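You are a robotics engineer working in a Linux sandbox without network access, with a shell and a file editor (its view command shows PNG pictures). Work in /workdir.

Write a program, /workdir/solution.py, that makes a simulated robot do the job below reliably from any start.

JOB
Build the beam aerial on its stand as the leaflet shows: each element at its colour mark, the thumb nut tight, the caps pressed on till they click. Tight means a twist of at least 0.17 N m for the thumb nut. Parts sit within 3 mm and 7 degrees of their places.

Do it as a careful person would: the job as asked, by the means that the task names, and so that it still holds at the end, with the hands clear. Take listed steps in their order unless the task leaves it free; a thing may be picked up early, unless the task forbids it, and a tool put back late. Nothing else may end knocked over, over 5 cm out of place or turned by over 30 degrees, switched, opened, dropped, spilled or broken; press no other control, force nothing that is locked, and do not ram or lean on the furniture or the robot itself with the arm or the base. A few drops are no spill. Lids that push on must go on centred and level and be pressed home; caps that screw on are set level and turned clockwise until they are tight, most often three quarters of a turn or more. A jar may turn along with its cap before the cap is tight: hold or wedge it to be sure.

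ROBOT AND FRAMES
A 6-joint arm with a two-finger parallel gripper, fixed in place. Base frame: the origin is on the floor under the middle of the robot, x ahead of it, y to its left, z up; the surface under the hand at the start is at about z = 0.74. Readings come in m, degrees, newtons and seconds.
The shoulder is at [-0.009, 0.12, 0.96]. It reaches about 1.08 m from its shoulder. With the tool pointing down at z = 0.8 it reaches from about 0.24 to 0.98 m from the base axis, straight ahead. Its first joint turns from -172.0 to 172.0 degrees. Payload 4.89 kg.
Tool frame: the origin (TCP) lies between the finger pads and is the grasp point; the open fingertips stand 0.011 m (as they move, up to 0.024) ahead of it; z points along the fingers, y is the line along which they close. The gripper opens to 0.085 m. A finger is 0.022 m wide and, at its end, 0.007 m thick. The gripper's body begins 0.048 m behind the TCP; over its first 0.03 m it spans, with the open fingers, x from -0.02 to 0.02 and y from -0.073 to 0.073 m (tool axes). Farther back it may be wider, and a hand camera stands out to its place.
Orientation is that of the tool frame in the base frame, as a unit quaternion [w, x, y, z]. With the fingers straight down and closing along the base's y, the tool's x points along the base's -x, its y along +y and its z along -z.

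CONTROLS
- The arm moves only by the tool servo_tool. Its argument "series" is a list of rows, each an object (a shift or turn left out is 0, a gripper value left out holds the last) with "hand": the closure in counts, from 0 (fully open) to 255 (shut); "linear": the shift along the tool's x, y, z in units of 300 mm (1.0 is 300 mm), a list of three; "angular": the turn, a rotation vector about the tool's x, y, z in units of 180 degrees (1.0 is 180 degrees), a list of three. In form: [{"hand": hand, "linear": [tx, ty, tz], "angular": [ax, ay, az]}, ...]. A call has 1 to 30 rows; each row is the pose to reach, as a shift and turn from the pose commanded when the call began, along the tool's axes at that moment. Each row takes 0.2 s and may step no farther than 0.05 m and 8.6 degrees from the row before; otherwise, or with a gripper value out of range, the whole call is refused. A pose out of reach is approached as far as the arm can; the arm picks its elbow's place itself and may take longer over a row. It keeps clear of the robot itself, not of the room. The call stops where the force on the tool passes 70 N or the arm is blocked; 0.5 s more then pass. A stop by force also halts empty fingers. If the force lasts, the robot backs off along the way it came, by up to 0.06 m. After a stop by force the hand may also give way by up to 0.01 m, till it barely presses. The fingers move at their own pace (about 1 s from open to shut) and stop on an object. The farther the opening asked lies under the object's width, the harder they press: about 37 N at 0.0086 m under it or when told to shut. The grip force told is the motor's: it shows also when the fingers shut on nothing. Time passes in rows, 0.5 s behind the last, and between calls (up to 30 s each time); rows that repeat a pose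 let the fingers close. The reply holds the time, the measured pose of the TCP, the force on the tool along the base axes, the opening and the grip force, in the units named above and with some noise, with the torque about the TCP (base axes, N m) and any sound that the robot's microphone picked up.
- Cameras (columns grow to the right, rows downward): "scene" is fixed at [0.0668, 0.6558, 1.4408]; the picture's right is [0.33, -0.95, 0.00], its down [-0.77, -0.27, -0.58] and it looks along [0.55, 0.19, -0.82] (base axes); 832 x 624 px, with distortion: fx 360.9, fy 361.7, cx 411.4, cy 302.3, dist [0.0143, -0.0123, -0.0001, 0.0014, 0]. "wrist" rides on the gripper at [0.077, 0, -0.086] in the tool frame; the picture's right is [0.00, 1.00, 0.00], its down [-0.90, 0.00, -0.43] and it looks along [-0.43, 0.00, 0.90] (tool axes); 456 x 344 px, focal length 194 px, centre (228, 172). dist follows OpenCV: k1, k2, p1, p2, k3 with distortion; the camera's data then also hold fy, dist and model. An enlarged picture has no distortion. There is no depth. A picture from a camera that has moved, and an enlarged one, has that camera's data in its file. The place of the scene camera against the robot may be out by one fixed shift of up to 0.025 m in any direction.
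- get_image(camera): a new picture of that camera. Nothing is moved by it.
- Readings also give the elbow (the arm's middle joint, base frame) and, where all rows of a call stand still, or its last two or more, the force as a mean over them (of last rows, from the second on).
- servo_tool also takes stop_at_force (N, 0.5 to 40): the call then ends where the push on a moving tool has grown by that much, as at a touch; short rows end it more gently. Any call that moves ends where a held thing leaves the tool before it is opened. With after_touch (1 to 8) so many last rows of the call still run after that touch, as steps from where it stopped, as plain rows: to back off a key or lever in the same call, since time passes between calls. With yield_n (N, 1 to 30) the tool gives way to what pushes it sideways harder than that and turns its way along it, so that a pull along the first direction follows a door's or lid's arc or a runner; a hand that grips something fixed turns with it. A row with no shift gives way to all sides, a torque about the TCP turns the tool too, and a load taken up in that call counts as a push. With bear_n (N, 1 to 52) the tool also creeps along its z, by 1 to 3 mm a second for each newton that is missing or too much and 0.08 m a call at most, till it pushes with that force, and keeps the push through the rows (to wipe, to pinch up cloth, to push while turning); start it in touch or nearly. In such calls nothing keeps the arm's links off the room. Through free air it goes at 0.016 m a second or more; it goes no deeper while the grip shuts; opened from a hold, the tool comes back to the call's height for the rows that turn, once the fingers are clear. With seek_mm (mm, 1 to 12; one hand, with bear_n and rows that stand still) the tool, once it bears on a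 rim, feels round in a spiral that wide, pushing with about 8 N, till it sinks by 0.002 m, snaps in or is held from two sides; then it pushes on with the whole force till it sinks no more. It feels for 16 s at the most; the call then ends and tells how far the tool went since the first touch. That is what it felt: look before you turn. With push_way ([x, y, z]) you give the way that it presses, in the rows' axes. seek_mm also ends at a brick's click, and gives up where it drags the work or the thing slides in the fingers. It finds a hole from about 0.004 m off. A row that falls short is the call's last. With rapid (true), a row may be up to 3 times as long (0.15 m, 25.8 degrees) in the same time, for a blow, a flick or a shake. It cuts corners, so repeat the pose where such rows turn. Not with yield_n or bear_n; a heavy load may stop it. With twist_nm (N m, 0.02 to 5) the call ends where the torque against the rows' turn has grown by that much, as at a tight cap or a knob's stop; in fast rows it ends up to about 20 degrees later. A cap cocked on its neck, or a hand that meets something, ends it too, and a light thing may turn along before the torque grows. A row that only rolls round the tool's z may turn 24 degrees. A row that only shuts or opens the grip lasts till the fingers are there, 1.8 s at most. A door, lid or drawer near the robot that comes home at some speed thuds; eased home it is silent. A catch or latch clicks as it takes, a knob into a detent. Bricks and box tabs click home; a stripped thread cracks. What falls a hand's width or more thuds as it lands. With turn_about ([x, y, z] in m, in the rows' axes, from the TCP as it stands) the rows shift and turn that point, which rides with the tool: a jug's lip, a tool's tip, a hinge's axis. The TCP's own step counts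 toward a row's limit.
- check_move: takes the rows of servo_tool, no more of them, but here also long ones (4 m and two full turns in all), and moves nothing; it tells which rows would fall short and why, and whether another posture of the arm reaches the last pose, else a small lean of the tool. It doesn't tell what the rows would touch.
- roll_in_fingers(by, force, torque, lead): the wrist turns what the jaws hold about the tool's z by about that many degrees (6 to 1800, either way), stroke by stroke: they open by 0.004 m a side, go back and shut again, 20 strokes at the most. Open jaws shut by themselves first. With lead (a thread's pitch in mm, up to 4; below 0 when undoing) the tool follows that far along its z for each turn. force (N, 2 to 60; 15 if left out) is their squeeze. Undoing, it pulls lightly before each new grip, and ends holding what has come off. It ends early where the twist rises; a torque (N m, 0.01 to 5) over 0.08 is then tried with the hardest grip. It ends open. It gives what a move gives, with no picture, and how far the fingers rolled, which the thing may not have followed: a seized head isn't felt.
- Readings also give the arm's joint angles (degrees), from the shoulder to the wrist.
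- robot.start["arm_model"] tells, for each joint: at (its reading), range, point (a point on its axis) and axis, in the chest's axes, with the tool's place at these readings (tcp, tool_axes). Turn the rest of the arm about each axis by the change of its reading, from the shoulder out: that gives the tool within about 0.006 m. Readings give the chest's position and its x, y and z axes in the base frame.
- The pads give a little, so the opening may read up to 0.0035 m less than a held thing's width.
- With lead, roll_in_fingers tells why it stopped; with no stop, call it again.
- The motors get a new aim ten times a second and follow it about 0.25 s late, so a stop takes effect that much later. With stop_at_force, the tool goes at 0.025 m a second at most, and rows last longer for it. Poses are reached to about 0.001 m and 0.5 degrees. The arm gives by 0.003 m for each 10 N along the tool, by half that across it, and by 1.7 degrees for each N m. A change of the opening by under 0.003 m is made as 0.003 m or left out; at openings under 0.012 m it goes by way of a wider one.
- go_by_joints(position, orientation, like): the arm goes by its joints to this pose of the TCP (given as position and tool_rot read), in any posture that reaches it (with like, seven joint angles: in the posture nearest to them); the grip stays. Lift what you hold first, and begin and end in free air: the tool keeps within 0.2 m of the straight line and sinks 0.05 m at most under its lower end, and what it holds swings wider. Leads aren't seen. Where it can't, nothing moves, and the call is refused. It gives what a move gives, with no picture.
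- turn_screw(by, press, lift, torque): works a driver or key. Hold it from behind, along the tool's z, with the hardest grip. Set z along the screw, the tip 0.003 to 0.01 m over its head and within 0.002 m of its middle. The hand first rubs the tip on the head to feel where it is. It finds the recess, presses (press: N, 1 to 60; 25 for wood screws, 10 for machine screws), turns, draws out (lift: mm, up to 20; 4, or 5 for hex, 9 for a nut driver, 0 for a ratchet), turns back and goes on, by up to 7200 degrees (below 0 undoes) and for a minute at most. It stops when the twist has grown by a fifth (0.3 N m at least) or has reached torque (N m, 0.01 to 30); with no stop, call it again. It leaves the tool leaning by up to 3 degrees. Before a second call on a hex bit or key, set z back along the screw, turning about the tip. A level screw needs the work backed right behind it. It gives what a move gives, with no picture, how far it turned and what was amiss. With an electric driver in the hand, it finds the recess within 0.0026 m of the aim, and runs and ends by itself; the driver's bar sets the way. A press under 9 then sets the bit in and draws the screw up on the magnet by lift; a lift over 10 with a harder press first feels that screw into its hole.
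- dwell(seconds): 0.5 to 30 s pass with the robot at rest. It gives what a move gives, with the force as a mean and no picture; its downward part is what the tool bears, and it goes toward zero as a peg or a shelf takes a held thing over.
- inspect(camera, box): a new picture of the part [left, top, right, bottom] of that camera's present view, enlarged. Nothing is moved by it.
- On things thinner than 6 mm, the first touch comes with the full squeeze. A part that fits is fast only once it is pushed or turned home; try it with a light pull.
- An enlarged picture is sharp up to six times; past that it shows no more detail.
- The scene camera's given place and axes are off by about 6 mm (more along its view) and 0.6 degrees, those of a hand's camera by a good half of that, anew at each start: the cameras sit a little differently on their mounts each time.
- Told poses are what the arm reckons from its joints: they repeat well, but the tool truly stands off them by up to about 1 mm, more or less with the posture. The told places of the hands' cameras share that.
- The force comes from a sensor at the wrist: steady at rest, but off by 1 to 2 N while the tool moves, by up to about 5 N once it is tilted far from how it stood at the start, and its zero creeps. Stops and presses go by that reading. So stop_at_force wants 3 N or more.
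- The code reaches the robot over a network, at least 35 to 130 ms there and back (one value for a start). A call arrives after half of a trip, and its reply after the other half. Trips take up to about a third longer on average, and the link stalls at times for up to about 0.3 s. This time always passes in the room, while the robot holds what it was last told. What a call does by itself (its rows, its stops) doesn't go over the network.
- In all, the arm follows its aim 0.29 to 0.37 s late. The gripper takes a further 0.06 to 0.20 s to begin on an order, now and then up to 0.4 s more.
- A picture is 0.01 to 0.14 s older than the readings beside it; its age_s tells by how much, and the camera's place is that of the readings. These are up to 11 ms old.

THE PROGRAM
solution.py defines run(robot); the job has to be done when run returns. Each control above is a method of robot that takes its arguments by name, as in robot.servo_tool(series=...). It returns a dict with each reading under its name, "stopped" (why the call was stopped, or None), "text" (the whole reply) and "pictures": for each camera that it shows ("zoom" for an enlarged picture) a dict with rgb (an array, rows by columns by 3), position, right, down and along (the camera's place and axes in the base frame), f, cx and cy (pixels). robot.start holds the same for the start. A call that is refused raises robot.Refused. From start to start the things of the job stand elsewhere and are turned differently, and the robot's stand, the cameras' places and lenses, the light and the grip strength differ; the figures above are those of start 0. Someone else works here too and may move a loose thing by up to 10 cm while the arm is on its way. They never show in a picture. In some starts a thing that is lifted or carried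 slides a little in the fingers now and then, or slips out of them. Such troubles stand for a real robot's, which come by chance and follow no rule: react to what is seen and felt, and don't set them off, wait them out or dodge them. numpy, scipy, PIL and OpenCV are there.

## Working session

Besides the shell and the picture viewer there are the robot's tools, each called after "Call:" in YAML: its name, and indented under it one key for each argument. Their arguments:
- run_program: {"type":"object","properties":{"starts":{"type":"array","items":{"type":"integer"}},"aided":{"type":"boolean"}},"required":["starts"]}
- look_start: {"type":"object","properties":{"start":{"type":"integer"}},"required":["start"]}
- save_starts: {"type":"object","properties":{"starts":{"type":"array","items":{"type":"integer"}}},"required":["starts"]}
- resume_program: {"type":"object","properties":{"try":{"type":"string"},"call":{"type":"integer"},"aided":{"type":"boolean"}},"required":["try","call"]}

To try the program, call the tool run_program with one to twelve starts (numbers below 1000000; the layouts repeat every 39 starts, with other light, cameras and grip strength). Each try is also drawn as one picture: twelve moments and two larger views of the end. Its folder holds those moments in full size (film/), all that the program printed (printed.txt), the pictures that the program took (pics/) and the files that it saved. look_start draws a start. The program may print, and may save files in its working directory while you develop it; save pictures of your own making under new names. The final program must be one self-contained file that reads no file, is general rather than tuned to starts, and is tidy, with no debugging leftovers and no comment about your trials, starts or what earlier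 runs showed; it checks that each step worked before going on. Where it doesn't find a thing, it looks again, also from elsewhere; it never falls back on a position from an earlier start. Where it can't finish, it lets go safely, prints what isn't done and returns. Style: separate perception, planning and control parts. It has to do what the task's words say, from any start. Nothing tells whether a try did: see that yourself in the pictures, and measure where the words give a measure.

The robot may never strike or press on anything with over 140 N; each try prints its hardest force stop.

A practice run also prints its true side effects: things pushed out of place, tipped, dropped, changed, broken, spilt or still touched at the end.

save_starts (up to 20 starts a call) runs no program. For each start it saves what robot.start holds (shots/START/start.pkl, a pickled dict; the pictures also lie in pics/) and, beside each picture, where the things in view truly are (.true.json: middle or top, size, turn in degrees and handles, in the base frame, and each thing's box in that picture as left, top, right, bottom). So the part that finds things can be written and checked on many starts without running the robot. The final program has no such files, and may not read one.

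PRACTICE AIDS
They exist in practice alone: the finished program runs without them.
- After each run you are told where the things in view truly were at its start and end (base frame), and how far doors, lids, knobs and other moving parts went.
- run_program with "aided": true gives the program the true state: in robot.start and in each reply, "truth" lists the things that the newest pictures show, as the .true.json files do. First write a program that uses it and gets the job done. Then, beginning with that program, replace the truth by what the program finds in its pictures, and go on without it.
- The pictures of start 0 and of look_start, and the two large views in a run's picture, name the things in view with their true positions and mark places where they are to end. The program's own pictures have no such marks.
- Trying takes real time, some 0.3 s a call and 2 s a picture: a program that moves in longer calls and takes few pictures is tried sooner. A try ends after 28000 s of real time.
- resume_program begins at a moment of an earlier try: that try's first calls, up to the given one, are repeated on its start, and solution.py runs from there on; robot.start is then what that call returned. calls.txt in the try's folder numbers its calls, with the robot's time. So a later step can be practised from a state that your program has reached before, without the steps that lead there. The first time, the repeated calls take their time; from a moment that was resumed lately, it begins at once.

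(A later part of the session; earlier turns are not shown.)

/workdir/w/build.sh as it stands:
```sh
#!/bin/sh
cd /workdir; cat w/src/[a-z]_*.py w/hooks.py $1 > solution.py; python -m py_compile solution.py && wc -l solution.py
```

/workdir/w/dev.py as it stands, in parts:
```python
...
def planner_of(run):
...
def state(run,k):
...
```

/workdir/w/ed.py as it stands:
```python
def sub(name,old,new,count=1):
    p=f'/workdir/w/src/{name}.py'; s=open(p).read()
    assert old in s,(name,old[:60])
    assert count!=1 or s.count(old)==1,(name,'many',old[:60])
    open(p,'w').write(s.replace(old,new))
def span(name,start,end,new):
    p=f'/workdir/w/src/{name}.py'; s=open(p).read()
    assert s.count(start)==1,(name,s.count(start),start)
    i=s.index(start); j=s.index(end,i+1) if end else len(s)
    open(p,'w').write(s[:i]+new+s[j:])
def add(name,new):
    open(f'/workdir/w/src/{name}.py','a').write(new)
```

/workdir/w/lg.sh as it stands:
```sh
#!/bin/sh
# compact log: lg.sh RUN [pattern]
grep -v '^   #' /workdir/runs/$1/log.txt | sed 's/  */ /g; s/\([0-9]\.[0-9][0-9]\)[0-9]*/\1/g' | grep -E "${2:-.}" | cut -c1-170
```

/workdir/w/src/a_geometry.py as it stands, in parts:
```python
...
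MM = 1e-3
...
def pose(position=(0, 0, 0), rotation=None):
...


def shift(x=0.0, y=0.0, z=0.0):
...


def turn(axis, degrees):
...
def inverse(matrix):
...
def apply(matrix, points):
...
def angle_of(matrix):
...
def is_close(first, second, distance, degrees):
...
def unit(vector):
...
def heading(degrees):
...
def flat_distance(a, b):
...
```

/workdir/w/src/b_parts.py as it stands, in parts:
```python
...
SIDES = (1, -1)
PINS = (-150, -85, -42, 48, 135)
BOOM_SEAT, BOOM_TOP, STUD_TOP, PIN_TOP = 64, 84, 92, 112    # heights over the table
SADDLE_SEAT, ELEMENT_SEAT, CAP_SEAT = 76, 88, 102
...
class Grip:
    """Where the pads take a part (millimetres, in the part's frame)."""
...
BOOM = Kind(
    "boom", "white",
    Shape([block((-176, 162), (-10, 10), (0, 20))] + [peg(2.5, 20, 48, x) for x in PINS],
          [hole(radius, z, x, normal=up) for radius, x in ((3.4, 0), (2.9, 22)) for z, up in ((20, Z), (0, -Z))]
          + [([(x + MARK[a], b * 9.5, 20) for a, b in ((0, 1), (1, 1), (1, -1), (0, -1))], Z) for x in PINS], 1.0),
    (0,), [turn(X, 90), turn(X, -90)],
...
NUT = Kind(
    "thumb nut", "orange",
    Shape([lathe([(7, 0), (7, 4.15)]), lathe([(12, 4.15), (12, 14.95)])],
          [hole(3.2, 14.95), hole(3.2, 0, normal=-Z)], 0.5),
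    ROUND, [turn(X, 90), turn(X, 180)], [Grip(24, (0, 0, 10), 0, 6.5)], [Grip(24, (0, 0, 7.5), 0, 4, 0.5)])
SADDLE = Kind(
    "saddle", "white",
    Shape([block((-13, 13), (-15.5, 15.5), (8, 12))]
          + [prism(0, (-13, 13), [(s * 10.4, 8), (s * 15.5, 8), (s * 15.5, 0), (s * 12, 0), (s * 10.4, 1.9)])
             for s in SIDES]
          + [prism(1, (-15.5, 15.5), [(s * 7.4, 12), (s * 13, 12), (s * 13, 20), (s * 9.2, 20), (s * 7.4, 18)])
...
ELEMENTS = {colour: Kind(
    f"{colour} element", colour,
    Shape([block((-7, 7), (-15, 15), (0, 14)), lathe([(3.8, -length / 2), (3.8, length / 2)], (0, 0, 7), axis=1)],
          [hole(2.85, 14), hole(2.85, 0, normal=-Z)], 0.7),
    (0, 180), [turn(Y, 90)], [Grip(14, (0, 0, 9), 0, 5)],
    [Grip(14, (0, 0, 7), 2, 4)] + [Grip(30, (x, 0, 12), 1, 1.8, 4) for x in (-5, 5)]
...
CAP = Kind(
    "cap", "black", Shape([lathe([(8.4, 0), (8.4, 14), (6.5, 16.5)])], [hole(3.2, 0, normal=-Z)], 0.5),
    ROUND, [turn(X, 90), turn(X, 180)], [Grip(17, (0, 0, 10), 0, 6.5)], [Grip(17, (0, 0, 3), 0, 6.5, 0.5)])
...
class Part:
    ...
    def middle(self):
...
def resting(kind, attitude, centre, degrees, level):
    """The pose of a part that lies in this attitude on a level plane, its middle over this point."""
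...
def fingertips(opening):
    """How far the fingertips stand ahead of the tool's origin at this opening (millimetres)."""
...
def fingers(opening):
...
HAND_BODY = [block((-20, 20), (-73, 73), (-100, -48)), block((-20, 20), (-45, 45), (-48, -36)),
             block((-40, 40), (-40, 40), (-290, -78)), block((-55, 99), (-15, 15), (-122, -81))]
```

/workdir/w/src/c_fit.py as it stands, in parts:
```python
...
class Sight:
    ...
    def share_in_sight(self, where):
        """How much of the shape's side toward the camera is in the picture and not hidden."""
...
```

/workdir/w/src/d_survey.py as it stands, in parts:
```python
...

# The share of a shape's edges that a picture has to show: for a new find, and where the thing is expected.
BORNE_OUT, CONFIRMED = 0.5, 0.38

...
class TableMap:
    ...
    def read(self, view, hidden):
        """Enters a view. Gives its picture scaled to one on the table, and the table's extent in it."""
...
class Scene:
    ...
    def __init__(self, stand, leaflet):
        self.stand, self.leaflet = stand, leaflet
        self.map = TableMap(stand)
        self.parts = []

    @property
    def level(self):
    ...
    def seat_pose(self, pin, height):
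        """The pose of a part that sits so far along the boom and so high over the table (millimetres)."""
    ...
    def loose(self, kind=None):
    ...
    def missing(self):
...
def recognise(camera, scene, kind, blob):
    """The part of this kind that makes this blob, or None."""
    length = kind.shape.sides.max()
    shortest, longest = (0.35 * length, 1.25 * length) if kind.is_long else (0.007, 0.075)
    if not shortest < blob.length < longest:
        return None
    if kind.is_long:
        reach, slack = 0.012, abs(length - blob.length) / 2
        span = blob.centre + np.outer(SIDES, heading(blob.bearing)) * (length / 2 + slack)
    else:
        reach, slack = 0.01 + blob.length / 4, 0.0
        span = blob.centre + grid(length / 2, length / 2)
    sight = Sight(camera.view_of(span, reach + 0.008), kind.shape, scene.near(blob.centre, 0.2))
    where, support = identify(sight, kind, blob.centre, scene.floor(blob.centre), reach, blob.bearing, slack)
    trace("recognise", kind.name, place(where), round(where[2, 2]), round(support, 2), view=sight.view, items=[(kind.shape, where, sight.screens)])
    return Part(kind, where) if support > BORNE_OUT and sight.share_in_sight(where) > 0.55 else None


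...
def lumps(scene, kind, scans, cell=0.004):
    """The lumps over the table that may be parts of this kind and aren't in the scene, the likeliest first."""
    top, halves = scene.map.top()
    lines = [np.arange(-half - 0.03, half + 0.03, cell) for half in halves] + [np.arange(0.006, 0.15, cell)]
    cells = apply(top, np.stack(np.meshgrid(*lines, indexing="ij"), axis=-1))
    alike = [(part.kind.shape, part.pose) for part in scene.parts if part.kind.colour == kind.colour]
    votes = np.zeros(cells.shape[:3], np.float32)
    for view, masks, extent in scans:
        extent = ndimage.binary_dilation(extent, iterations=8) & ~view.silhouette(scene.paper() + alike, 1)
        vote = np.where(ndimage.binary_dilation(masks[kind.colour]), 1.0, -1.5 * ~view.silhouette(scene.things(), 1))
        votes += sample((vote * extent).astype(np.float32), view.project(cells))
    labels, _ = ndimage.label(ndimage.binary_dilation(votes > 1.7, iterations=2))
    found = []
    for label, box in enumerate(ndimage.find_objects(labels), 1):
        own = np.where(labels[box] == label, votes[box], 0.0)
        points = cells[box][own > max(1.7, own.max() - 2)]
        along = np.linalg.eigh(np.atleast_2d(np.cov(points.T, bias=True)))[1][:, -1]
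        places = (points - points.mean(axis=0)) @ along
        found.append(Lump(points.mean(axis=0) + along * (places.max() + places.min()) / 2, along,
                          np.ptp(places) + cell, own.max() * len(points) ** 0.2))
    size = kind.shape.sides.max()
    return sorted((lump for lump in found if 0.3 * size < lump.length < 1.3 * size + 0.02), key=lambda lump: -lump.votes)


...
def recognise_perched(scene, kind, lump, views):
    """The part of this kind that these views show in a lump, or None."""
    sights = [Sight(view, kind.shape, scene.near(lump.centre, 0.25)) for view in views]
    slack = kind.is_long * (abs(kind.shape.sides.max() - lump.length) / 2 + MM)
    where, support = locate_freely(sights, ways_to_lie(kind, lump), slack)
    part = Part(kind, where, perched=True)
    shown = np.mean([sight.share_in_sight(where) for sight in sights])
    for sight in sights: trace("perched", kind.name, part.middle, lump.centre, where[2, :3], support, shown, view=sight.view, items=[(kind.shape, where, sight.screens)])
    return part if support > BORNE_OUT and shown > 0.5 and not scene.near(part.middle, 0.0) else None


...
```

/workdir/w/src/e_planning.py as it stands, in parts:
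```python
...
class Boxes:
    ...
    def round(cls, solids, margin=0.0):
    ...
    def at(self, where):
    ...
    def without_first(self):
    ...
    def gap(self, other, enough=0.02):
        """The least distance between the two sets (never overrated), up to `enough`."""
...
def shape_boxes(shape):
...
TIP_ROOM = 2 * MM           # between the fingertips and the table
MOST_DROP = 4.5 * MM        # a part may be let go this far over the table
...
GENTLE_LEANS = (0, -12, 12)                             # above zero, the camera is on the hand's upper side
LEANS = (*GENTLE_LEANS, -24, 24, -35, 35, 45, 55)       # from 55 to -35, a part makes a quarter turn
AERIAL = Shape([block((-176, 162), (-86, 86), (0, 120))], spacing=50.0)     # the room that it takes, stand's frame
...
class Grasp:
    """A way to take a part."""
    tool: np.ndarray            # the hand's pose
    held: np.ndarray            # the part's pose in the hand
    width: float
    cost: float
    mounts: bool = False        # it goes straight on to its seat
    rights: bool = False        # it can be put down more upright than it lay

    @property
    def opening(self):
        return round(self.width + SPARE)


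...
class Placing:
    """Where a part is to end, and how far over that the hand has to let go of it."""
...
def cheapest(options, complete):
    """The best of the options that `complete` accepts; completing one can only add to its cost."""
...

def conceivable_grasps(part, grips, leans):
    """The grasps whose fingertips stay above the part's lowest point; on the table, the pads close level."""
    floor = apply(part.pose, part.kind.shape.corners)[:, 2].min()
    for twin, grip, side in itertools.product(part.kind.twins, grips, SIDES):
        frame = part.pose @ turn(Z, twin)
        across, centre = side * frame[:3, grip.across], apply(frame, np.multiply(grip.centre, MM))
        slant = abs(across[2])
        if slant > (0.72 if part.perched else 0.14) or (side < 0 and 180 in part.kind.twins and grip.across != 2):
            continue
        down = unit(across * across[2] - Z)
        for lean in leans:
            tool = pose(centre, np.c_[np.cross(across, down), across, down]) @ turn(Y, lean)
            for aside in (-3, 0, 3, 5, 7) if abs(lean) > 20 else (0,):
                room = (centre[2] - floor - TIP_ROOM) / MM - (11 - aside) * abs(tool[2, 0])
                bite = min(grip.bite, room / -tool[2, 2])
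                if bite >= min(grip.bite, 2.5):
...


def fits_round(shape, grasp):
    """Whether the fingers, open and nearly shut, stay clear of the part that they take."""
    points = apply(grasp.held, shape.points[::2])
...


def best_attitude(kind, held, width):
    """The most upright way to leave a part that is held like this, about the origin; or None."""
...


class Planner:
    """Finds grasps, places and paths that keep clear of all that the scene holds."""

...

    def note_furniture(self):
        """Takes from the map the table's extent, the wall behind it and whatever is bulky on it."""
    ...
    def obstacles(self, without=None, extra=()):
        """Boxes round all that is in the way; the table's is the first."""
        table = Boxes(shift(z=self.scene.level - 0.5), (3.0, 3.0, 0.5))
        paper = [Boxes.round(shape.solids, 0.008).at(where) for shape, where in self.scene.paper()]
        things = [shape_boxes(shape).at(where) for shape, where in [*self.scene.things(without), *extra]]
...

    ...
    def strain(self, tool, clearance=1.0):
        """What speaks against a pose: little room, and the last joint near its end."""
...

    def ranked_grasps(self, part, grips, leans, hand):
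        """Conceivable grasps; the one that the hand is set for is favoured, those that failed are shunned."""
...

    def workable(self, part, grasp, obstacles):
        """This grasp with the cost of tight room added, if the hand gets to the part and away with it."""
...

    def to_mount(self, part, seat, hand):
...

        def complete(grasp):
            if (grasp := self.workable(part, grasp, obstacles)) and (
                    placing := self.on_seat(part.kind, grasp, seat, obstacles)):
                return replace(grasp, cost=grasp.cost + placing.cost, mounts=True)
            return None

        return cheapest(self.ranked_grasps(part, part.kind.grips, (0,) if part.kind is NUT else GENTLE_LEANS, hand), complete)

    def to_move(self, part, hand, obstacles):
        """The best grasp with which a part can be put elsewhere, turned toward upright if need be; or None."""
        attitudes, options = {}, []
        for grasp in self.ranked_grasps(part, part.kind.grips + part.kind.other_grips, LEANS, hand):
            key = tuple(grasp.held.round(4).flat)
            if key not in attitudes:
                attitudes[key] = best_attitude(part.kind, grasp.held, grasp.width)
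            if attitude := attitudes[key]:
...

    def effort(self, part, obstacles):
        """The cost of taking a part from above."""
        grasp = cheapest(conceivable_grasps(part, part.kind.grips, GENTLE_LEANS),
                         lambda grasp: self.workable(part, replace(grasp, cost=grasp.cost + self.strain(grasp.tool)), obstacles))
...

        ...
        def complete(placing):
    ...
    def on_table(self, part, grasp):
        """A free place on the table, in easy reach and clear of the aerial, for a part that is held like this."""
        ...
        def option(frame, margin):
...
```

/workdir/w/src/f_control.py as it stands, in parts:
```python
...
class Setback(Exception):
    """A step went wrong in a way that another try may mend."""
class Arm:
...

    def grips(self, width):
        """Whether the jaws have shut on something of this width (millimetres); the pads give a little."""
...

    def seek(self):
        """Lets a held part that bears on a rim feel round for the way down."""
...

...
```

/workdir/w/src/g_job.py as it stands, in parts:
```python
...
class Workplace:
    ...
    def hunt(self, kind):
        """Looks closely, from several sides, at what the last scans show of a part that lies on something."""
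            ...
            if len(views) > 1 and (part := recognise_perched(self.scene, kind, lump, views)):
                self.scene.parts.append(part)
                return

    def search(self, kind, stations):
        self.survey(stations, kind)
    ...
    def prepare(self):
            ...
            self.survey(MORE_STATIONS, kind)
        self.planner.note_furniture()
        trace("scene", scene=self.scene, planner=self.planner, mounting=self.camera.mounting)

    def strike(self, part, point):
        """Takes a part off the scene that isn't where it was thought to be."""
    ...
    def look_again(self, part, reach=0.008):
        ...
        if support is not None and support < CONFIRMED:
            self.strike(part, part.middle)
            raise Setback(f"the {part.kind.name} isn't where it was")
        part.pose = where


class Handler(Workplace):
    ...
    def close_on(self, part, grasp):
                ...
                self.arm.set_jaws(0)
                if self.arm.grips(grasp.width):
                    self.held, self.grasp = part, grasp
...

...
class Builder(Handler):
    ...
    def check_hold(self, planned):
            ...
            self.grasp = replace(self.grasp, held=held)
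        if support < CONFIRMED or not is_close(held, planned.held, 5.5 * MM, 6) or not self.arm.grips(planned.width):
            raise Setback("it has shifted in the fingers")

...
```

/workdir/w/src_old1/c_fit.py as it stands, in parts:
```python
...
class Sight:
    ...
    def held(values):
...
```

```bash
cd /workdir; python - <<'E'
exec(open('/workdir/w/ed.py').read())
sub('d_survey','''# The share of a shape's edges that a picture has to show: for a new find, and where the thing is expected.
BORNE_OUT, CONFIRMED = 0.5, 0.38''','''# The share of a shape's edges that has to show: for a find in one picture, in several, and where it is expected.
RECOGNISED, BORNE_OUT, CONFIRMED = 0.62, 0.5, 0.38''')
sub('d_survey','''    return Part(kind, where) if support > BORNE_OUT and sight.share_in_sight(where) > 0.55 else None''','''    part = Part(kind, where)
    refuted = any(other.kind is kind and flat_distance(other.middle, part.middle) < 0.006 for other in scene.refuted)
    return part if support > RECOGNISED and sight.share_in_sight(where) > 0.55 and not refuted else None''')
sub('d_survey','''        self.parts = []
''','''        self.parts = []
        self.refuted = []       # finds that a closer look didn't bear out
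''')
sub('d_survey','if 0.3 * size < lump.length < 1.3 * size + 0.02)','if 0.3 * size < lump.length < 1.3 * size + 0.08)')
sub('d_survey','''    part = Part(kind, where, perched=True)
''','''    part = Part(kind, where)
    flat = (resting(kind, attitude @ turn(Z, twin), part.middle, 0, scene.floor(part.middle))
            for attitude in kind.attitudes for twin in kind.twins)
    part.perched = not any(where[2, :3] @ other[2, :3] > 0.99 and abs(Part(kind, other).middle[2] - part.middle[2]) < 2 * MM
                           for other in flat)
''')
sub('g_job','''            self.strike(part, part.middle)
            raise Setback(f"the {part.kind.name} isn't where it was")''','''            self.scene.refuted.append(part)
            self.strike(part, part.middle)
            raise Setback(f"the {part.kind.name} isn't where it was")''')
sub('g_job','''                self.scene.parts.append(part)
                return
''','''                self.scene.parts.append(part)
                if kind not in self.scene.missing():
                    return
''')
sub('g_job','''        self.planner.note_furniture()
''','''        self.planner.note_furniture()
        for kind in self.scene.missing():
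            self.hunt(kind)
''')
sub('e_planning','LEANS = (*GENTLE_LEANS, -24, 24, -35, 35, 45, 55)       #','LEANS = (*GENTLE_LEANS, -24, 24, -35, 35, 45, 55, 65)   #')
sub('e_planning','Boxes.round(shape.solids, 0.008)','Boxes.round(shape.solids, 0.005)')
span('e_planning','def conceivable_grasps','def fits_round','''def grasps_across(frame, across, centre, grip, leans, floor):
    """The grasps of a part at this pose whose pads close on this point along this line, and stay above the floor."""
    down = unit(across * across[2] - Z)
    for lean in leans:
        tool = pose(centre, np.c_[np.cross(across, down), across, down]) @ turn(Y, lean)
        for aside in (-3, 0, 3, 5, 7) if abs(lean) > 20 else (0,):
            room = (centre[2] - floor - TIP_ROOM) / MM - (11 - aside) * abs(tool[2, 0])
            bite = min(grip.bite, room / -tool[2, 2])
            if bite >= min(grip.bite, 2.5):
                hand = tool @ shift(aside * np.sign(lean) * MM, 0, (bite - fingertips(grip.width)) * MM)
                cost = grip.cost + abs(lean) / 8 + abs(aside) / 7 + 2 * (1 - bite / grip.bite) + 8 * abs(across[2])
                yield Grasp(hand, inverse(hand) @ frame, grip.width, cost)


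def square_grasps(part, grips, leans):
    """The grasps with the pads square to a part; on the table they close level."""
    floor = apply(part.pose, part.kind.shape.corners)[:, 2].min()
    for twin, grip, side in itertools.product(part.kind.twins, grips, SIDES):
        frame = part.pose @ turn(Z, twin)
        across, centre = side * frame[:3, grip.across], apply(frame, np.multiply(grip.centre, MM))
        repeated = side < 0 and 180 in part.kind.twins and grip.across != 2
        if abs(across[2]) < (0.72 if part.perched else 0.14) and not repeated:
            yield from grasps_across(frame, across, centre, grip, leans, floor)


def rough_grasps(part):
    """The grasps of a small part from any side; it may swivel as the pads close."""
    corners = apply(part.pose, part.kind.shape.corners)
    for degrees in () if part.kind.is_long else range(0, 360, 10):
        across = heading(degrees)
        spread = (corners - part.middle) @ across
        centre, grip = part.middle + across * (spread.max() + spread.min()) / 2, Grip(np.ptp(spread) / MM, (), 0, 5)
        for grasp in grasps_across(part.pose, across, centre, grip, LEANS, corners[:, 2].min()):
            yield replace(grasp, give=grip.width - part.kind.shape.sides.min() / MM)


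''')
sub('e_planning','''    mounts: bool = False ''','''    give: float = 0.0           # by so much the jaws may shut under the width
    mounts: bool = False ''')
span('e_planning','def best_attitude','class Planner','''def best_attitude(kind, grasp):
    """The most upright way to leave a part that is held like this, about the origin; or None."""
    corners = np.vstack([solid.corners for solid in fingers(round(grasp.width)) + HAND_BODY])
    attitudes = [attitude @ turn(Z, twin) for attitude in kind.attitudes for twin in kind.twins]
    options = []
    for attitude in [pose(rotation=(grasp.tool @ grasp.held)[:3, :3])] if grasp.give else attitudes:
        up = grasp.held[:3, :3] @ attitude[2, :3]
        if up[2] < -0.4 and abs(up[1]) < 0.15:
            where = resting(kind, attitude, (0, 0), 0, 0)
            drop = max(0.0, TIP_ROOM - apply(where @ inverse(grasp.held), corners)[:, 2].min())
            if drop <= MOST_DROP:
                options.append(Placing(where, drop, 20 * (1 - attitude[2, 2]) + 0.4 * drop / MM + 3 * abs(up[0])))
    return min(options, key=lambda option: option.cost, default=None)


''')
span('e_planning','    def ranked_grasps','    def workable','''    def ranked(self, grasps, hand):
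        """These grasps; the one that the hand is set for is favoured, those that failed are shunned."""
        for grasp in grasps:
            failures = sum(is_close(tool, grasp.tool, 0.02, 8) for tool in self.failed_grasps)
            change = min(angle_of(inverse(hand) @ grasp.tool) / 10, 1.5)
            yield replace(grasp, cost=grasp.cost + self.strain(grasp.tool) + change + 6 * failures)

''')
sub('e_planning','''        return cheapest(self.ranked_grasps(part, part.kind.grips, (0,) if part.kind is NUT else GENTLE_LEANS, hand), complete)''','''        grasps = square_grasps(part, part.kind.grips, (0,) if part.kind is NUT else GENTLE_LEANS)
        return cheapest(self.ranked(grasps, hand), complete)''')
span('e_planning','        attitudes, options = {}, []','    def effort','''        def complete(grasp):
            return self.workable(part, grasp, obstacles)

        attitudes, options = {}, []
        for grasp in self.ranked(square_grasps(part, part.kind.grips + part.kind.other_grips, LEANS), hand):
            key = tuple(grasp.held.round(4).flat)
            if key not in attitudes:
                attitudes[key] = best_attitude(part.kind, grasp)
            if attitude := attitudes[key]:
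                options.append(replace(grasp, cost=grasp.cost + attitude.cost,
                                       rights=attitude.pose[2, 2] > part.pose[2, 2] + 0.5))
        return cheapest(options, complete) or cheapest(self.ranked(rough_grasps(part), hand), complete)

''')
sub('e_planning','cheapest(conceivable_grasps(part','cheapest(square_grasps(part')
sub('e_planning','best_attitude(part.kind, grasp.held, grasp.width)','best_attitude(part.kind, grasp)')
span('f_control','    def grips','    def seek','''    def grips(self, grasp):
        """Whether the jaws have shut as far as this grasp lets them; the pads give a little."""
        return -3.5 - grasp.give < self.opening / MM - grasp.width < 2

''')
sub('g_job','self.arm.grips(grasp.width)','self.arm.grips(grasp)')
sub('g_job','self.arm.grips(planned.width)','self.arm.grips(planned)')
E
cat > w/t24.py <<'E'
exec(open('/workdir/w/dev.py').read())
pl=state('019_start25',4); sc=pl.scene; n=sc.loose(NUT)[0]; hand=pl.kinematics.tool(np.array([.4,.4,1.0]),-Z,0)
t=time.time(); g=pl.to_move(n,hand,pl.obstacles(n)); print(g and (g.cost,g.width,g.give,g.tool[:3,2]),time.time()-t)
q=pl.on_table(n,g); print(q,time.time()-t)
E
python w/t24.py
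cat > w/t25.py <<'E'
exec(open('/workdir/w/dev.py').read())
# map of where a lying / upright cap can be reached with the aerial complete but for the caps
pl=planner_of(sys.argv[1]); sc=pl.scene; hand=pl.kinematics.tool(np.array([.4,.4,1.0]),-Z,0)
sc.parts=[Part(BOOM,sc.seat_pose(0,BOOM_SEAT),True)]
sc.parts+=[Part(NUT,sc.seat_pose(0,BOOM_TOP),True)]+[Part(SADDLE,sc.seat_pose(p,SADDLE_SEAT),True) for p in PINS]+[Part(k,sc.seat_pose(p,ELEMENT_SEAT),True) for p,k in zip(PINS,ELEMENTS.values())]
rng=np.random.default_rng(0); T=[]
for y in range(170,-101,-30):
    row=''
    for x in range(-180,181,30):
        c=apply(sc.stand,(x*MM,y*MM,0)); p=Part(CAP,resting(CAP,CAP.tumbles[0],c,rng.uniform(0,360),sc.floor(c)))
        ob=pl.obstacles()
        if shape_boxes(CAP.shape).at(shift(z=MM)@p.pose).gap(ob.without_first())<-0.004: row+=' # '; continue
        t=time.time(); g=pl.to_move(p,hand,ob); T.append(time.time()-t)
        row+=' - ' if not g else f'{np.degrees(np.arcsin(abs(g.tool[2,0]))):2.0f}'+('r' if g.give else ' ')
    print(f'{y:4d}',row,flush=True)
print(np.mean(T),max(T))
E
OMP_NUM_THREADS=1 timeout 550 python w/t25.py 019_start25
```

```text
(np.float64(1.4373650918862229), np.float64(20.7120696943051), np.float64(5.762069694305101), array([ 0.,  0., -1.])) 0.37886500358581543
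Placing(pose=array([[-0.9999,  0.    , -0.0131,  0.7419],
       [-0.0131,  0.    ,  0.9999,  0.1819],
       [ 0.    ,  1.    , -0.    ,  0.7508],
       [ 0.    ,  0.    ,  0.    ,  1.    ]]), drop=0.0, cost=0.027026356614779486) 0.8592000007629395
 170 12r 0 24  0r 0 24 24r -  -  #  #  # 35r
 140  0  0  0r 0 12  0  0  0  0r12 24  0r 0 
 110  0 12  0r45 24  0  0 12 12 12  0  0  0 
  80 12r24  -  -  -  -  -  - 24r - 12 12  0 
  50 12r35  -  -  -  -  -  -  -  - 65r55  0r
  20 55 65  -  -  -  -  -  -  -  - 65r35 55 
 -10 24r55r -  -  -  -  #  -  -  - 65 55r55 
 -40 12r55r55r55r -  #  #  # 55r55 65r24r55 
 -70 12 65 45 55 65 35r24r65 24r55 55 12 55 
-100 24 55 55 12 12 55 45 45 12 55  0 55 24 
0.386474622943537 1.228804349899292
```

```bash
cd /workdir; sh w/build.sh w/exp_slip.py
```

```text
2254 solution.py
```

Call:
run_program:
  starts: [6,12,25,26]
  aided: true

```text
start 6: the program ran to its end; ended at 427 s after 201 calls; force stops 0; side effects: aerial knob on the floor; picture: runs/020_start6/film.png
truly, at the start (base frame, m): aerial boom middle [0.451, 0.55, 0.764], turned -77.0 degrees; element saddle middle [0.607, 0.677, 0.75], turned -86.0 degrees; red element middle [0.387, 0.856, 0.747], turned -49.0 degrees; element saddle middle [0.829, 0.284, 0.75], turned 1.0 degrees; gold element middle [0.222, 0.943, 0.747], turned -69.0 degrees; element saddle middle [0.583, 0.358, 0.75], turned 63.0 degrees; green element middle [0.5, 0.781, 0.747], turned -8.0 degrees; element saddle middle [0.685, 0.664, 0.75], turned 99.0 degrees; blue element middle [0.31, 0.899, 0.747], turned -41.0 degrees; element saddle middle [0.708, 0.342, 0.75], turned -135.0 degrees; purple element middle [0.388, 0.783, 0.747], turned -47.0 degrees; thumb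 nut middle [0.742, 0.458, 0.747], turned -151.0 degrees; keeper cap middle [0.689, 0.498, 0.748], turned -178.0 degrees; keeper cap middle [0.781, 0.419, 0.748], turned -45.0 degrees; keeper cap middle [0.795, 0.503, 0.748], turned 41.0 degrees; keeper cap middle [0.841, 0.438, 0.748], turned 126.0 degrees
truly, at the end (base frame, m): aerial boom middle [0.557, 0.596, 0.828], turned -45.0 degrees; element saddle middle [0.607, 0.677, 0.75], turned -86.0 degrees; red element middle [0.387, 0.856, 0.747], turned -49.0 degrees; element saddle middle [0.829, 0.284, 0.75], turned 1.0 degrees; gold element middle [0.222, 0.943, 0.747], turned -69.0 degrees; element saddle middle [0.583, 0.358, 0.75], turned 63.0 degrees; green element middle [0.292, 0.71, 0.747], turned 20.0 degrees; element saddle middle [0.685, 0.664, 0.75], turned 99.0 degrees; blue element middle [0.31, 0.899, 0.747], turned -41.0 degrees; element saddle middle [0.663, 0.393, 0.75], turned -120.0 degrees; purple element middle [0.388, 0.783, 0.747], turned -47.0 degrees; thumb nut middle [0.276, 1.096, 0.007], turned 5.0 degrees; keeper cap middle [0.744, 0.26, 0.748], turned 98.0 degrees; keeper cap middle [0.781, 0.419, 0.748], turned -45.0 degrees; keeper cap middle [0.795, 0.503, 0.748], turned 41.0 degrees; keeper cap middle [0.841, 0.438, 0.748], turned 126.0 degrees
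boom: the part slipped out of the fingers; trying again
thumb nut: the part slipped out of the fingers; trying again
the thumb nut isn't to be found
['thumb nut', 'saddle on pin 1', 'saddle on pin 2', 'saddle on pin 3', 'saddle on pin 4', 'saddle on pin 5', 'red element on pin 1', 'gold element on pin 2', 'green element on pin 3', 'blue element on pin 4', 'purple element on pin 5', 'cap on pin 1', 'cap on pin 2', 'cap on pin 3', 'cap on pin 4', 'cap on pin 5']

start 12: the program ran to its end; ended at 3831 s after 1452 calls; force stops 0; side effects: aerial saddle2 is still touched; picture: runs/020_start12/film.png
truly, at the start (base frame, m): aerial boom middle [0.391, 0.586, 0.764], turned 129.0 degrees; element saddle middle [0.633, 0.702, 0.75], turned -35.0 degrees; red element middle [0.384, 0.879, 0.747], turned -43.0 degrees; element saddle middle [0.598, 0.366, 0.75], turned -115.0 degrees; gold element middle [0.212, 0.965, 0.747], turned -74.0 degrees; element saddle middle [0.736, 0.287, 0.75], turned 56.0 degrees; green element middle [0.447, 0.712, 0.747], turned -75.0 degrees; element saddle middle [0.764, 0.556, 0.75], turned -13.0 degrees; blue element middle [0.233, 0.763, 0.747], turned -58.0 degrees; element saddle middle [0.637, 0.529, 0.75], turned 153.0 degrees; purple element middle [0.419, 0.832, 0.747], turned -38.0 degrees; thumb nut middle [0.673, 0.408, 0.747], turned 56.0 degrees; keeper cap middle [0.753, 0.502, 0.748], turned 157.0 degrees; keeper cap middle [0.742, 0.393, 0.748], turned 3.0 degrees; keeper cap middle [0.953, 0.481, 0.748], turned 146.0 degrees; keeper cap middle [0.884, 0.459, 0.748], turned -30.0 degrees
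truly, at the end (base frame, m): aerial boom middle [0.557, 0.596, 0.828], turned -45.0 degrees; element saddle middle [0.456, 0.696, 0.826], turned -44.0 degrees; red element middle [0.384, 0.879, 0.747], turned -43.0 degrees; element saddle middle [0.532, 0.62, 0.826], turned 136.0 degrees; gold element middle [0.212, 0.965, 0.747], turned -74.0 degrees; element saddle middle [0.397, 0.449, 1.22], turned 30.0 degrees; green element middle [0.202, 0.831, 0.747], turned -60.0 degrees; element saddle middle [0.502, 0.651, 0.826], turned -45.0 degrees; blue element middle [0.233, 0.763, 0.747], turned -58.0 degrees; element saddle middle [0.596, 0.557, 0.826], turned 135.0 degrees; purple element middle [0.419, 0.832, 0.747], turned -38.0 degrees; thumb nut middle [0.562, 0.591, 0.831], turned -174.0 degrees; keeper cap middle [0.753, 0.502, 0.748], turned 157.0 degrees; keeper cap middle [0.742, 0.393, 0.748], turned 3.0 degrees; keeper cap middle [0.953, 0.481, 0.748], turned 146.0 degrees; keeper cap middle [0.884, 0.459, 0.748], turned -30.0 degrees
thumb nut: the part slipped out of the fingers; trying again
saddle on pin 4: the saddle isn't where it was; trying again
saddle on pin 4: the part slipped out of the fingers; trying again
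saddle on pin 5: the part slipped out of the fingers; trying again
saddle on pin 5: the saddle isn't where it was; trying again
saddle on pin 5: the hand is held off its aim; trying again
saddle on pin 5: the hand is held off its aim; trying again
saddle on pin 5: the hand is held off its aim; trying again
saddle on pin 5: the hand is held off its aim; trying again
saddle on pin 5: the hand is held off its aim; trying again
saddle on pin 5: the hand is held off its aim; trying again
saddle on pin 5: the hand is held off its aim; trying again
saddle on pin 5: the hand is held off its aim; trying again
saddle on pin 5: the hand is held off its aim; trying again
saddle on pin 5: the hand is held off its aim; trying again
saddle on pin 5: the hand is held off its aim; trying again
saddle on pin 5: the hand is held off its aim; trying again
saddle on pin 5: the hand is held off its aim; trying again
saddle on pin 5: the hand is held off its aim; trying again
saddle on pin 5: the hand is held off its aim; trying again
saddle on pin 5: the hand is held off its aim; trying again
saddle on pin 5: the hand is held off its aim; trying again
saddle on pin 5: the hand is held off its aim; trying again
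saddle on pin 5: the hand is held off its aim; trying again
saddle on pin 5: the hand is held off its aim; trying again
the saddle on pin 5 took too many tries
['saddle on pin 5', 'red element on pin 1', 'gold element on pin 2', 'green element on pin 3', 'blue element on pin 4', 'purple element on pin 5', 'cap on pin 1', 'cap on pin 2', 'cap on pin 3', 'cap on pin 4', 'cap on pin 5']

start 25: the program ran to its end; ended at 1703 s after 731 calls; force stops 0; side effects: none; picture: runs/020_start25/film.png
truly, at the start (base frame, m): aerial boom middle [0.49, 0.434, 0.764], turned 136.0 degrees; element saddle middle [0.906, 0.163, 0.75], turned -45.0 degrees; red element middle [0.317, 0.749, 0.747], turned -45.0 degrees; element saddle middle [0.595, 0.414, 0.75], turned -65.0 degrees; gold element middle [0.101, 0.809, 0.747], turned -62.0 degrees; element saddle middle [0.761, 0.335, 0.75], turned -159.0 degrees; green element middle [0.505, 0.65, 0.747], turned -72.0 degrees; element saddle middle [0.49, 0.351, 0.75], turned -164.0 degrees; blue element middle [0.341, 0.893, 0.747], turned 50.0 degrees; element saddle middle [0.744, 0.525, 0.75], turned -136.0 degrees; purple element middle [0.434, 0.807, 0.747], turned -46.0 degrees; thumb nut middle [0.751, 0.453, 0.747], turned -75.0 degrees; keeper cap middle [0.695, 0.38, 0.748], turned -21.0 degrees; keeper cap middle [0.914, 0.529, 0.748], turned -154.0 degrees; keeper cap middle [0.813, 0.248, 0.748], turned 41.0 degrees; keeper cap middle [0.957, 0.298, 0.748], turned 98.0 degrees
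truly, at the end (base frame, m): aerial boom middle [0.557, 0.525, 0.828], turned -45.0 degrees; element saddle middle [0.532, 0.551, 0.826], turned -46.0 degrees; red element middle [0.457, 0.627, 0.835], turned 135.0 degrees; element saddle middle [0.503, 0.581, 0.826], turned -45.0 degrees; gold element middle [0.502, 0.58, 0.835], turned -45.0 degrees; element saddle middle [0.595, 0.486, 0.826], turned 134.0 degrees; green element middle [0.468, 0.574, 0.804], turned -113.0 degrees; element saddle middle [0.457, 0.627, 0.826], turned -46.0 degrees; blue element middle [0.341, 0.893, 0.747], turned 50.0 degrees; element saddle middle [0.657, 0.424, 0.826], turned 134.0 degrees; purple element middle [0.434, 0.807, 0.747], turned -46.0 degrees; thumb nut middle [0.562, 0.52, 0.831], turned 112.0 degrees; keeper cap middle [0.712, 0.25, 0.748], turned 13.0 degrees; keeper cap middle [0.914, 0.529, 0.748], turned -154.0 degrees; keeper cap middle [0.813, 0.248, 0.748], turned 41.0 degrees; keeper cap middle [0.957, 0.298, 0.748], turned 98.0 degrees
boom: the part slipped out of the fingers; trying again
boom: the part slipped out of the fingers; trying again
boom: the boom isn't where it was; trying again
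thumb nut: the part slipped out of the fingers; trying again
saddle on pin 1: the part slipped out of the fingers; trying again
saddle on pin 2: the saddle isn't where it was; trying again
saddle on pin 3: the part slipped out of the fingers; trying again
saddle on pin 4: the part slipped out of the fingers; trying again
red element on pin 1: the part slipped out of the fingers; trying again
red element on pin 1: the part slipped out of the fingers; trying again
green element on pin 3: the green element isn't where it was; trying again
green element on pin 3: the part slipped out of the fingers; trying again
the green element lies where the hand can't get at it
['green element on pin 3', 'blue element on pin 4', 'purple element on pin 5', 'cap on pin 1', 'cap on pin 2', 'cap on pin 3', 'cap on pin 4', 'cap on pin 5']

start 26: the program ran to its end; ended at 1361 s after 550 calls; force stops 0; side effects: none; picture: runs/020_start26/film.png
truly, at the start (base frame, m): aerial boom middle [0.318, 0.596, 0.764], turned 126.0 degrees; element saddle middle [0.86, 0.278, 0.75], turned -108.0 degrees; red element middle [0.35, 0.818, 0.747], turned -49.0 degrees; element saddle middle [0.489, 0.376, 0.75], turned 23.0 degrees; gold element middle [0.143, 0.859, 0.747], turned -77.0 degrees; element saddle middle [0.566, 0.31, 0.75], turned 41.0 degrees; green element middle [0.43, 0.731, 0.747], turned -64.0 degrees; element saddle middle [0.89, 0.489, 0.75], turned -176.0 degrees; blue element middle [0.237, 0.788, 0.747], turned -45.0 degrees; element saddle middle [0.722, 0.35, 0.75], turned -66.0 degrees; purple element middle [0.374, 0.779, 0.747], turned -48.0 degrees; thumb nut middle [0.604, 0.452, 0.747], turned 72.0 degrees; keeper cap middle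 [0.74, 0.427, 0.748], turned 165.0 degrees; keeper cap middle [0.828, 0.442, 0.748], turned -80.0 degrees; keeper cap middle [0.959, 0.541, 0.748], turned -22.0 degrees; keeper cap middle [0.885, 0.386, 0.748], turned -66.0 degrees
truly, at the end (base frame, m): aerial boom middle [0.558, 0.596, 0.828], turned -45.0 degrees; element saddle middle [0.533, 0.62, 0.826], turned 133.0 degrees; red element middle [0.456, 0.697, 0.835], turned -44.0 degrees; element saddle middle [0.657, 0.495, 0.826], turned -45.0 degrees; gold element middle [0.534, 0.658, 0.806], turned 28.0 degrees; element saddle middle [0.456, 0.697, 0.826], turned 135.0 degrees; green element middle [0.772, 0.231, 0.747], turned -120.0 degrees; element saddle middle [0.502, 0.651, 0.826], turned -45.0 degrees; blue element middle [0.237, 0.788, 0.747], turned -45.0 degrees; element saddle middle [0.596, 0.557, 0.826], turned 135.0 degrees; purple element middle [0.374, 0.779, 0.747], turned -48.0 degrees; thumb nut middle [0.562, 0.59, 0.831], turned 158.0 degrees; keeper cap middle [0.74, 0.427, 0.748], turned 165.0 degrees; keeper cap middle [0.828, 0.442, 0.748], turned -80.0 degrees; keeper cap middle [0.959, 0.541, 0.748], turned -22.0 degrees; keeper cap middle [0.885, 0.386, 0.748], turned -66.0 degrees
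thumb nut: the part slipped out of the fingers; trying again
saddle on pin 1: the part slipped out of the fingers; trying again
saddle on pin 2: the part slipped out of the fingers; trying again
saddle on pin 4: the part slipped out of the fingers; trying again
gold element on pin 2: the part slipped out of the fingers; trying again
the gold element lies where the hand can't get at it
['gold element on pin 2', 'green element on pin 3', 'blue element on pin 4', 'purple element on pin 5', 'cap on pin 1', 'cap on pin 2', 'cap on pin 3', 'cap on pin 4', 'cap on pin 5']
```

```bash
cd /workdir; for s in 6 12 25 26; do echo "== $s"; sh w/lg.sh 020_start$s 'DROPPED|lump|perched|SETBACK|GIVE' | uniq -w 40 | head -34 | sed 's/DROPPED \([a-z ]*\) \(\[[^]]*\]\).*/DROP \1 \2/' | grep -v slipped | cut -c1-140; done; grep -m1 -B22 'held off' runs/020_start12/log.txt | cut -c1-210
```

```text
== 6
DROP boom [0.55 0.58 0.89]
DROP thumb nut [0.55 0.57 0.89]
GIVE UP the thumb nut isn't to be found <s2>
== 12
DROP thumb nut [0.57 0.57 0.89]
lump thumb nut [0.57 0.57 0.83] [-0.35 -0.36 0.86] 0.06 20.03
perched thumb nut [0.57 0.57 0.83 ] [0.57 0.57 0.83] [-0.01 -0.00 0.99] 0.83 1.00 <t051>
SETBACK saddle on pin 4 the saddle isn't where it was <s1>
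DROP saddle [0.62 0.51 0.89]
DROP saddle [0.65 0.49 0.89]
SETBACK saddle on pin 5 the saddle isn't where it was <s4>
lump saddle [0.56 0.54 0.74] [-0.83 -0.52 0.17] 0.01 9.31
perched saddle [0.57 0.54 0.73] [0.56 0.54 0.74] [-0.07 0.94 0.32] 0.16 0.36 <t115>
lump saddle [0.51 0.59 0.74] [-0.39 -0.44 0.80] 0.01 9.02
SETBACK saddle on pin 5 the hand is held off its aim <s5>
lump saddle [0.54 0.63 0.75] [-0.74 -0.23 0.62 ] 0.03 4.02
perched saddle [0.53 0.63 0.73] [0.54 0.63 0.75] [0.31 0.90 0.27] 0.12 0.50 <t138>
lump saddle [0.60 0.58 0.74] [-0.76 -0.25 0.58] 0.02 3.28
SETBACK saddle on pin 5 the hand is held off its aim <s6>
lump saddle [0.56 0.54 0.74] [-0.42 -0.00 0.90] 0.01 13.88
perched saddle [0.57 0.55 0.73] [0.56 0.54 0.74] [-0.29 0.95 0.10] 0.26 0.23 <t160>
lump saddle [0.51 0.59 0.74] [ 0.00 -0.42 0.90] 0.01 12.37
SETBACK saddle on pin 5 the hand is held off its aim <s7>
lump saddle [0.34 1.10 0.78] [ 0.07 0.81 -0.57] 0.11 16.10
lump saddle [0.51 0.59 0.74] [-0.14 -0.96 0.21] 0.01 13.28
SETBACK saddle on pin 5 the hand is held off its aim <s8>
lump saddle [0.51 0.59 0.74] [-0.00 0.42 -0.90] 0.01 13.92
SETBACK saddle on pin 5 the hand is held off its aim <s9>
lump saddle [0.51 0.59 0.74] [ 0.00 -0.42 0.90] 0.01 12.30
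SETBACK saddle on pin 5 the hand is held off its aim <s10>
lump saddle [0.51 0.59 0.74] [ 0.00 -0.41 0.90] 0.01 12.06
SETBACK saddle on pin 5 the hand is held off its aim <s11>
lump saddle [0.56 0.54 0.74] [-0.01 -0.99 0.01] 0.01 11.80
perched saddle [0.57 0.55 0.73] [0.56 0.54 0.74] [-0.34 0.91 0.21] 0.21 0.24 <t280>
lump saddle [0.51 0.59 0.74] [-0.10 0.50 -0.85] 0.01 11.64
== 25
DROP boom [0.55 0.51 0.89]
SETBACK boom the boom isn't where it was <s2>
DROP thumb nut [0.55 0.52 0.89 ]
SETBACK saddle on pin 2 the saddle isn't where it was <s5>
lump saddle [0.74 0.55 0.75] [-0.69 -0.24 0.67] 0.04 13.37
perched saddle [0.75 0.55 0.75] [0.74 0.55 0.75] [-0.00 0.67 -0.74] 0.74 1.00 <t099>
DROP saddle [0.54 0.54 0.89 ]
DROP saddle [0.60 0.49 0.90]
DROP red element [0.40 0.68 0.89]
SETBACK green element on pin 3 the green element isn't where it was <s10>
DROP green element [0.46 0.60 0.89]
lump green element [0.47 0.57 0.80] [-0.43 -0.34 -0.83] 0.13 16.27
perched green element [0.46 0.57 0.80] [0.47 0.57 0.80] [-0.52 -0.81 0.24 ] 0.79 0.89 <t200>
GIVE UP the green element lies where the hand can't get at it <s12>
== 26
DROP thumb nut [0.58 0.53 0.89]
DROP saddle [0.47 0.64 0.89 ]
DROP saddle [0.54 0.61 0.89]
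DROP gold element [0.51 0.65 0.89]
lump gold element [0.53 0.64 0.82] [-0.31 -0.52 0.79] 0.12 14.14
perched gold element [0.53 0.65 0.80] [0.53 0.64 0.82] [ 0.54 0.77 -0.32] 0.32 0.90 <t126>
lump gold element [0.18 1.02 0.79] [-0.21 -0.78 0.57] 0.19 7.43
perched gold element [0.18 1.03 0.77] [0.18 1.02 0.79] [-0.49 0.65 0.56] 0.13 1.00 <t129>
lump gold element [0.52 0.63 0.83 ] [-0.27 -0.60 0.74 ] 0.07 19.31
perched gold element [0.53 0.65 0.80] [0.52 0.63 0.83 ] [-0.50 0.79 0.34] 0.80 0.91 <t144>
GIVE UP the gold element lies where the hand can't get at it <s5>
lump saddle [0.5669 0.5428 0.7475] [-0.8362 -0.5206  0.1726] 0.013 9.311073
   #389 t=1039.1 servo_tool 24 {} h= p=[0.5533, 0.5319, 0.8532] f=[1.2, 0.0, 0.3] tq=[0.01, 0.2, 0.01] op=0.0853 g=0.0 hardest press of base, trunk or arm so far: 64 N
   #391 t=1044.6 servo_tool 22 {} h= p=[0.5776, 0.5298, 0.8526] f=[1.0, 0.0, 0.3] tq=[0.01, 0.13, 0.03] op=0.0853 g=0.0 hardest press of base, trunk or arm so far: 64 N
   #393 t=1051.6 servo_tool 30 {} h= p=[0.5584, 0.5528, 0.883] f=[1.1, 0.1, -0.3] tq=[0.01, 0.17, 0.0] op=0.0853 g=0.0 hardest press of base, trunk or arm so far: 64 N
   #394 t=1054.2 servo_tool 9 {} h= p=[0.5565, 0.5566, 0.8552] f=[2.2, 0.5, 4.6] tq=[0.19, 0.07, -0.01] op=0.0856 g=1.0 hardest press of base, trunk or arm so far: 64 N
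   #395 t=1055.6 servo_tool 3 {} h= p=[0.5568, 0.5568, 0.8547] f=[3.1, 1.4, 6.5] tq=[0.27, 0.01, -0.04] op=0.0861 g=1.0 hardest press of base, trunk or arm so far: 64 N
   #396 t=1057.0 servo_tool 3 {} h= p=[0.5561, 0.557, 0.8546] f=[4.4, 2.7, 9.4] tq=[0.41, -0.06, -0.06] op=0.0861 g=1.9 hardest press of base, trunk or arm so far: 64 N
   #397 t=1058.4 servo_tool 3 {} h= p=[0.556, 0.5562, 0.8547] f=[5.3, 4.9, 12.2] tq=[0.46, -0.14, -0.05] op=0.0861 g=2.1 hardest press of base, trunk or arm so far: 64 N
perched saddle [0.5712 0.5491 0.7313] [0.5669 0.5428 0.7475] [-0.078   0.944   0.3207] 0.165 0.360 <t115>
perched saddle [0.5712 0.5491 0.7313] [0.5669 0.5428 0.7475] [-0.078   0.944   0.3207] 0.165 0.360 <t116>
perched saddle [0.5712 0.5491 0.7313] [0.5669 0.5428 0.7475] [-0.078   0.944   0.3207] 0.165 0.360 <t117>
lump saddle [0.5138 0.5961 0.7484] [-0.3903 -0.4409  0.8082] 0.013 9.026211
   #399 t=1090.7 servo_tool 23 {} h= p=[0.4993, 0.581, 0.8492] f=[0.8, 0.7, 0.4] tq=[-0.08, 0.13, 0.04] op=0.0853 g=0.2 hardest press of base, trunk or arm so far: 64 N
   #400 t=1092.1 servo_tool 3 {} h= p=[0.5021, 0.584, 0.8537] f=[0.8, 0.3, -0.2] tq=[-0.03, 0.14, 0.02] op=0.0853 g=0.1 hardest press of base, trunk or arm so far: 64 N
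   #401 t=1093.5 servo_tool 3 {} h= p=[0.502, 0.5839, 0.8536] f=[0.7, 0.3, -0.1] tq=[-0.02, 0.1, -0.01] op=0.0853 g=0.1 hardest press of base, trunk or arm so far: 64 N
   #402 t=1094.9 servo_tool 3 {} h= p=[0.5017, 0.584, 0.8545] f=[0.5, 0.2, -0.5] tq=[-0.03, 0.1, 0.01] op=0.0853 g=0.1 hardest press of base, trunk or arm so far: 64 N
   #403 t=1096.3 servo_tool 3 {} h= p=[0.5015, 0.5832, 0.8538] f=[0.6, 0.3, -0.2] tq=[-0.01, 0.1, 0.0] op=0.0853 g=0.0 hardest press of base, trunk or arm so far: 64 N
   #404 t=1097.7 servo_tool 3 {} h= p=[0.5016, 0.5842, 0.8537] f=[0.7, 0.2, -0.1] tq=[-0.03, 0.13, 0.0] op=0.0853 g=0.1 hardest press of base, trunk or arm so far: 64 N
   #405 t=1099.0 servo_tool 3 {} h= p=[0.5016, 0.5842, 0.8547] f=[0.8, 0.6, 0.1] tq=[-0.07, 0.13, 0.02] op=0.0853 g=0.1 hardest press of base, trunk or arm so far: 64 N
   #407 t=1104.5 servo_tool 22 {} h= p=[0.5257, 0.5838, 0.8548] f=[1.2, 0.4, 0.1] tq=[-0.02, 0.19, 0.01] op=0.0853 g=0.1 hardest press of base, trunk or arm so far: 64 N
   #409 t=1111.5 servo_tool 30 {} h= p=[0.5044, 0.6048, 0.8846] f=[1.1, 0.0, 0.1] tq=[0.02, 0.16, 0.0] op=0.0853 g=0.0 hardest press of base, trunk or arm so far: 64 N
   #410 t=1114.1 servo_tool 9 {} h= p=[0.5046, 0.6109, 0.8644] f=[6.0, 5.8, 15.8] tq=[0.22, -0.39, 0.12] op=0.0867 g=4.1 hardest press of base, trunk or arm so far: 64 N
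SETBACK saddle on pin 5 the hand is held off its aim <s5>
```

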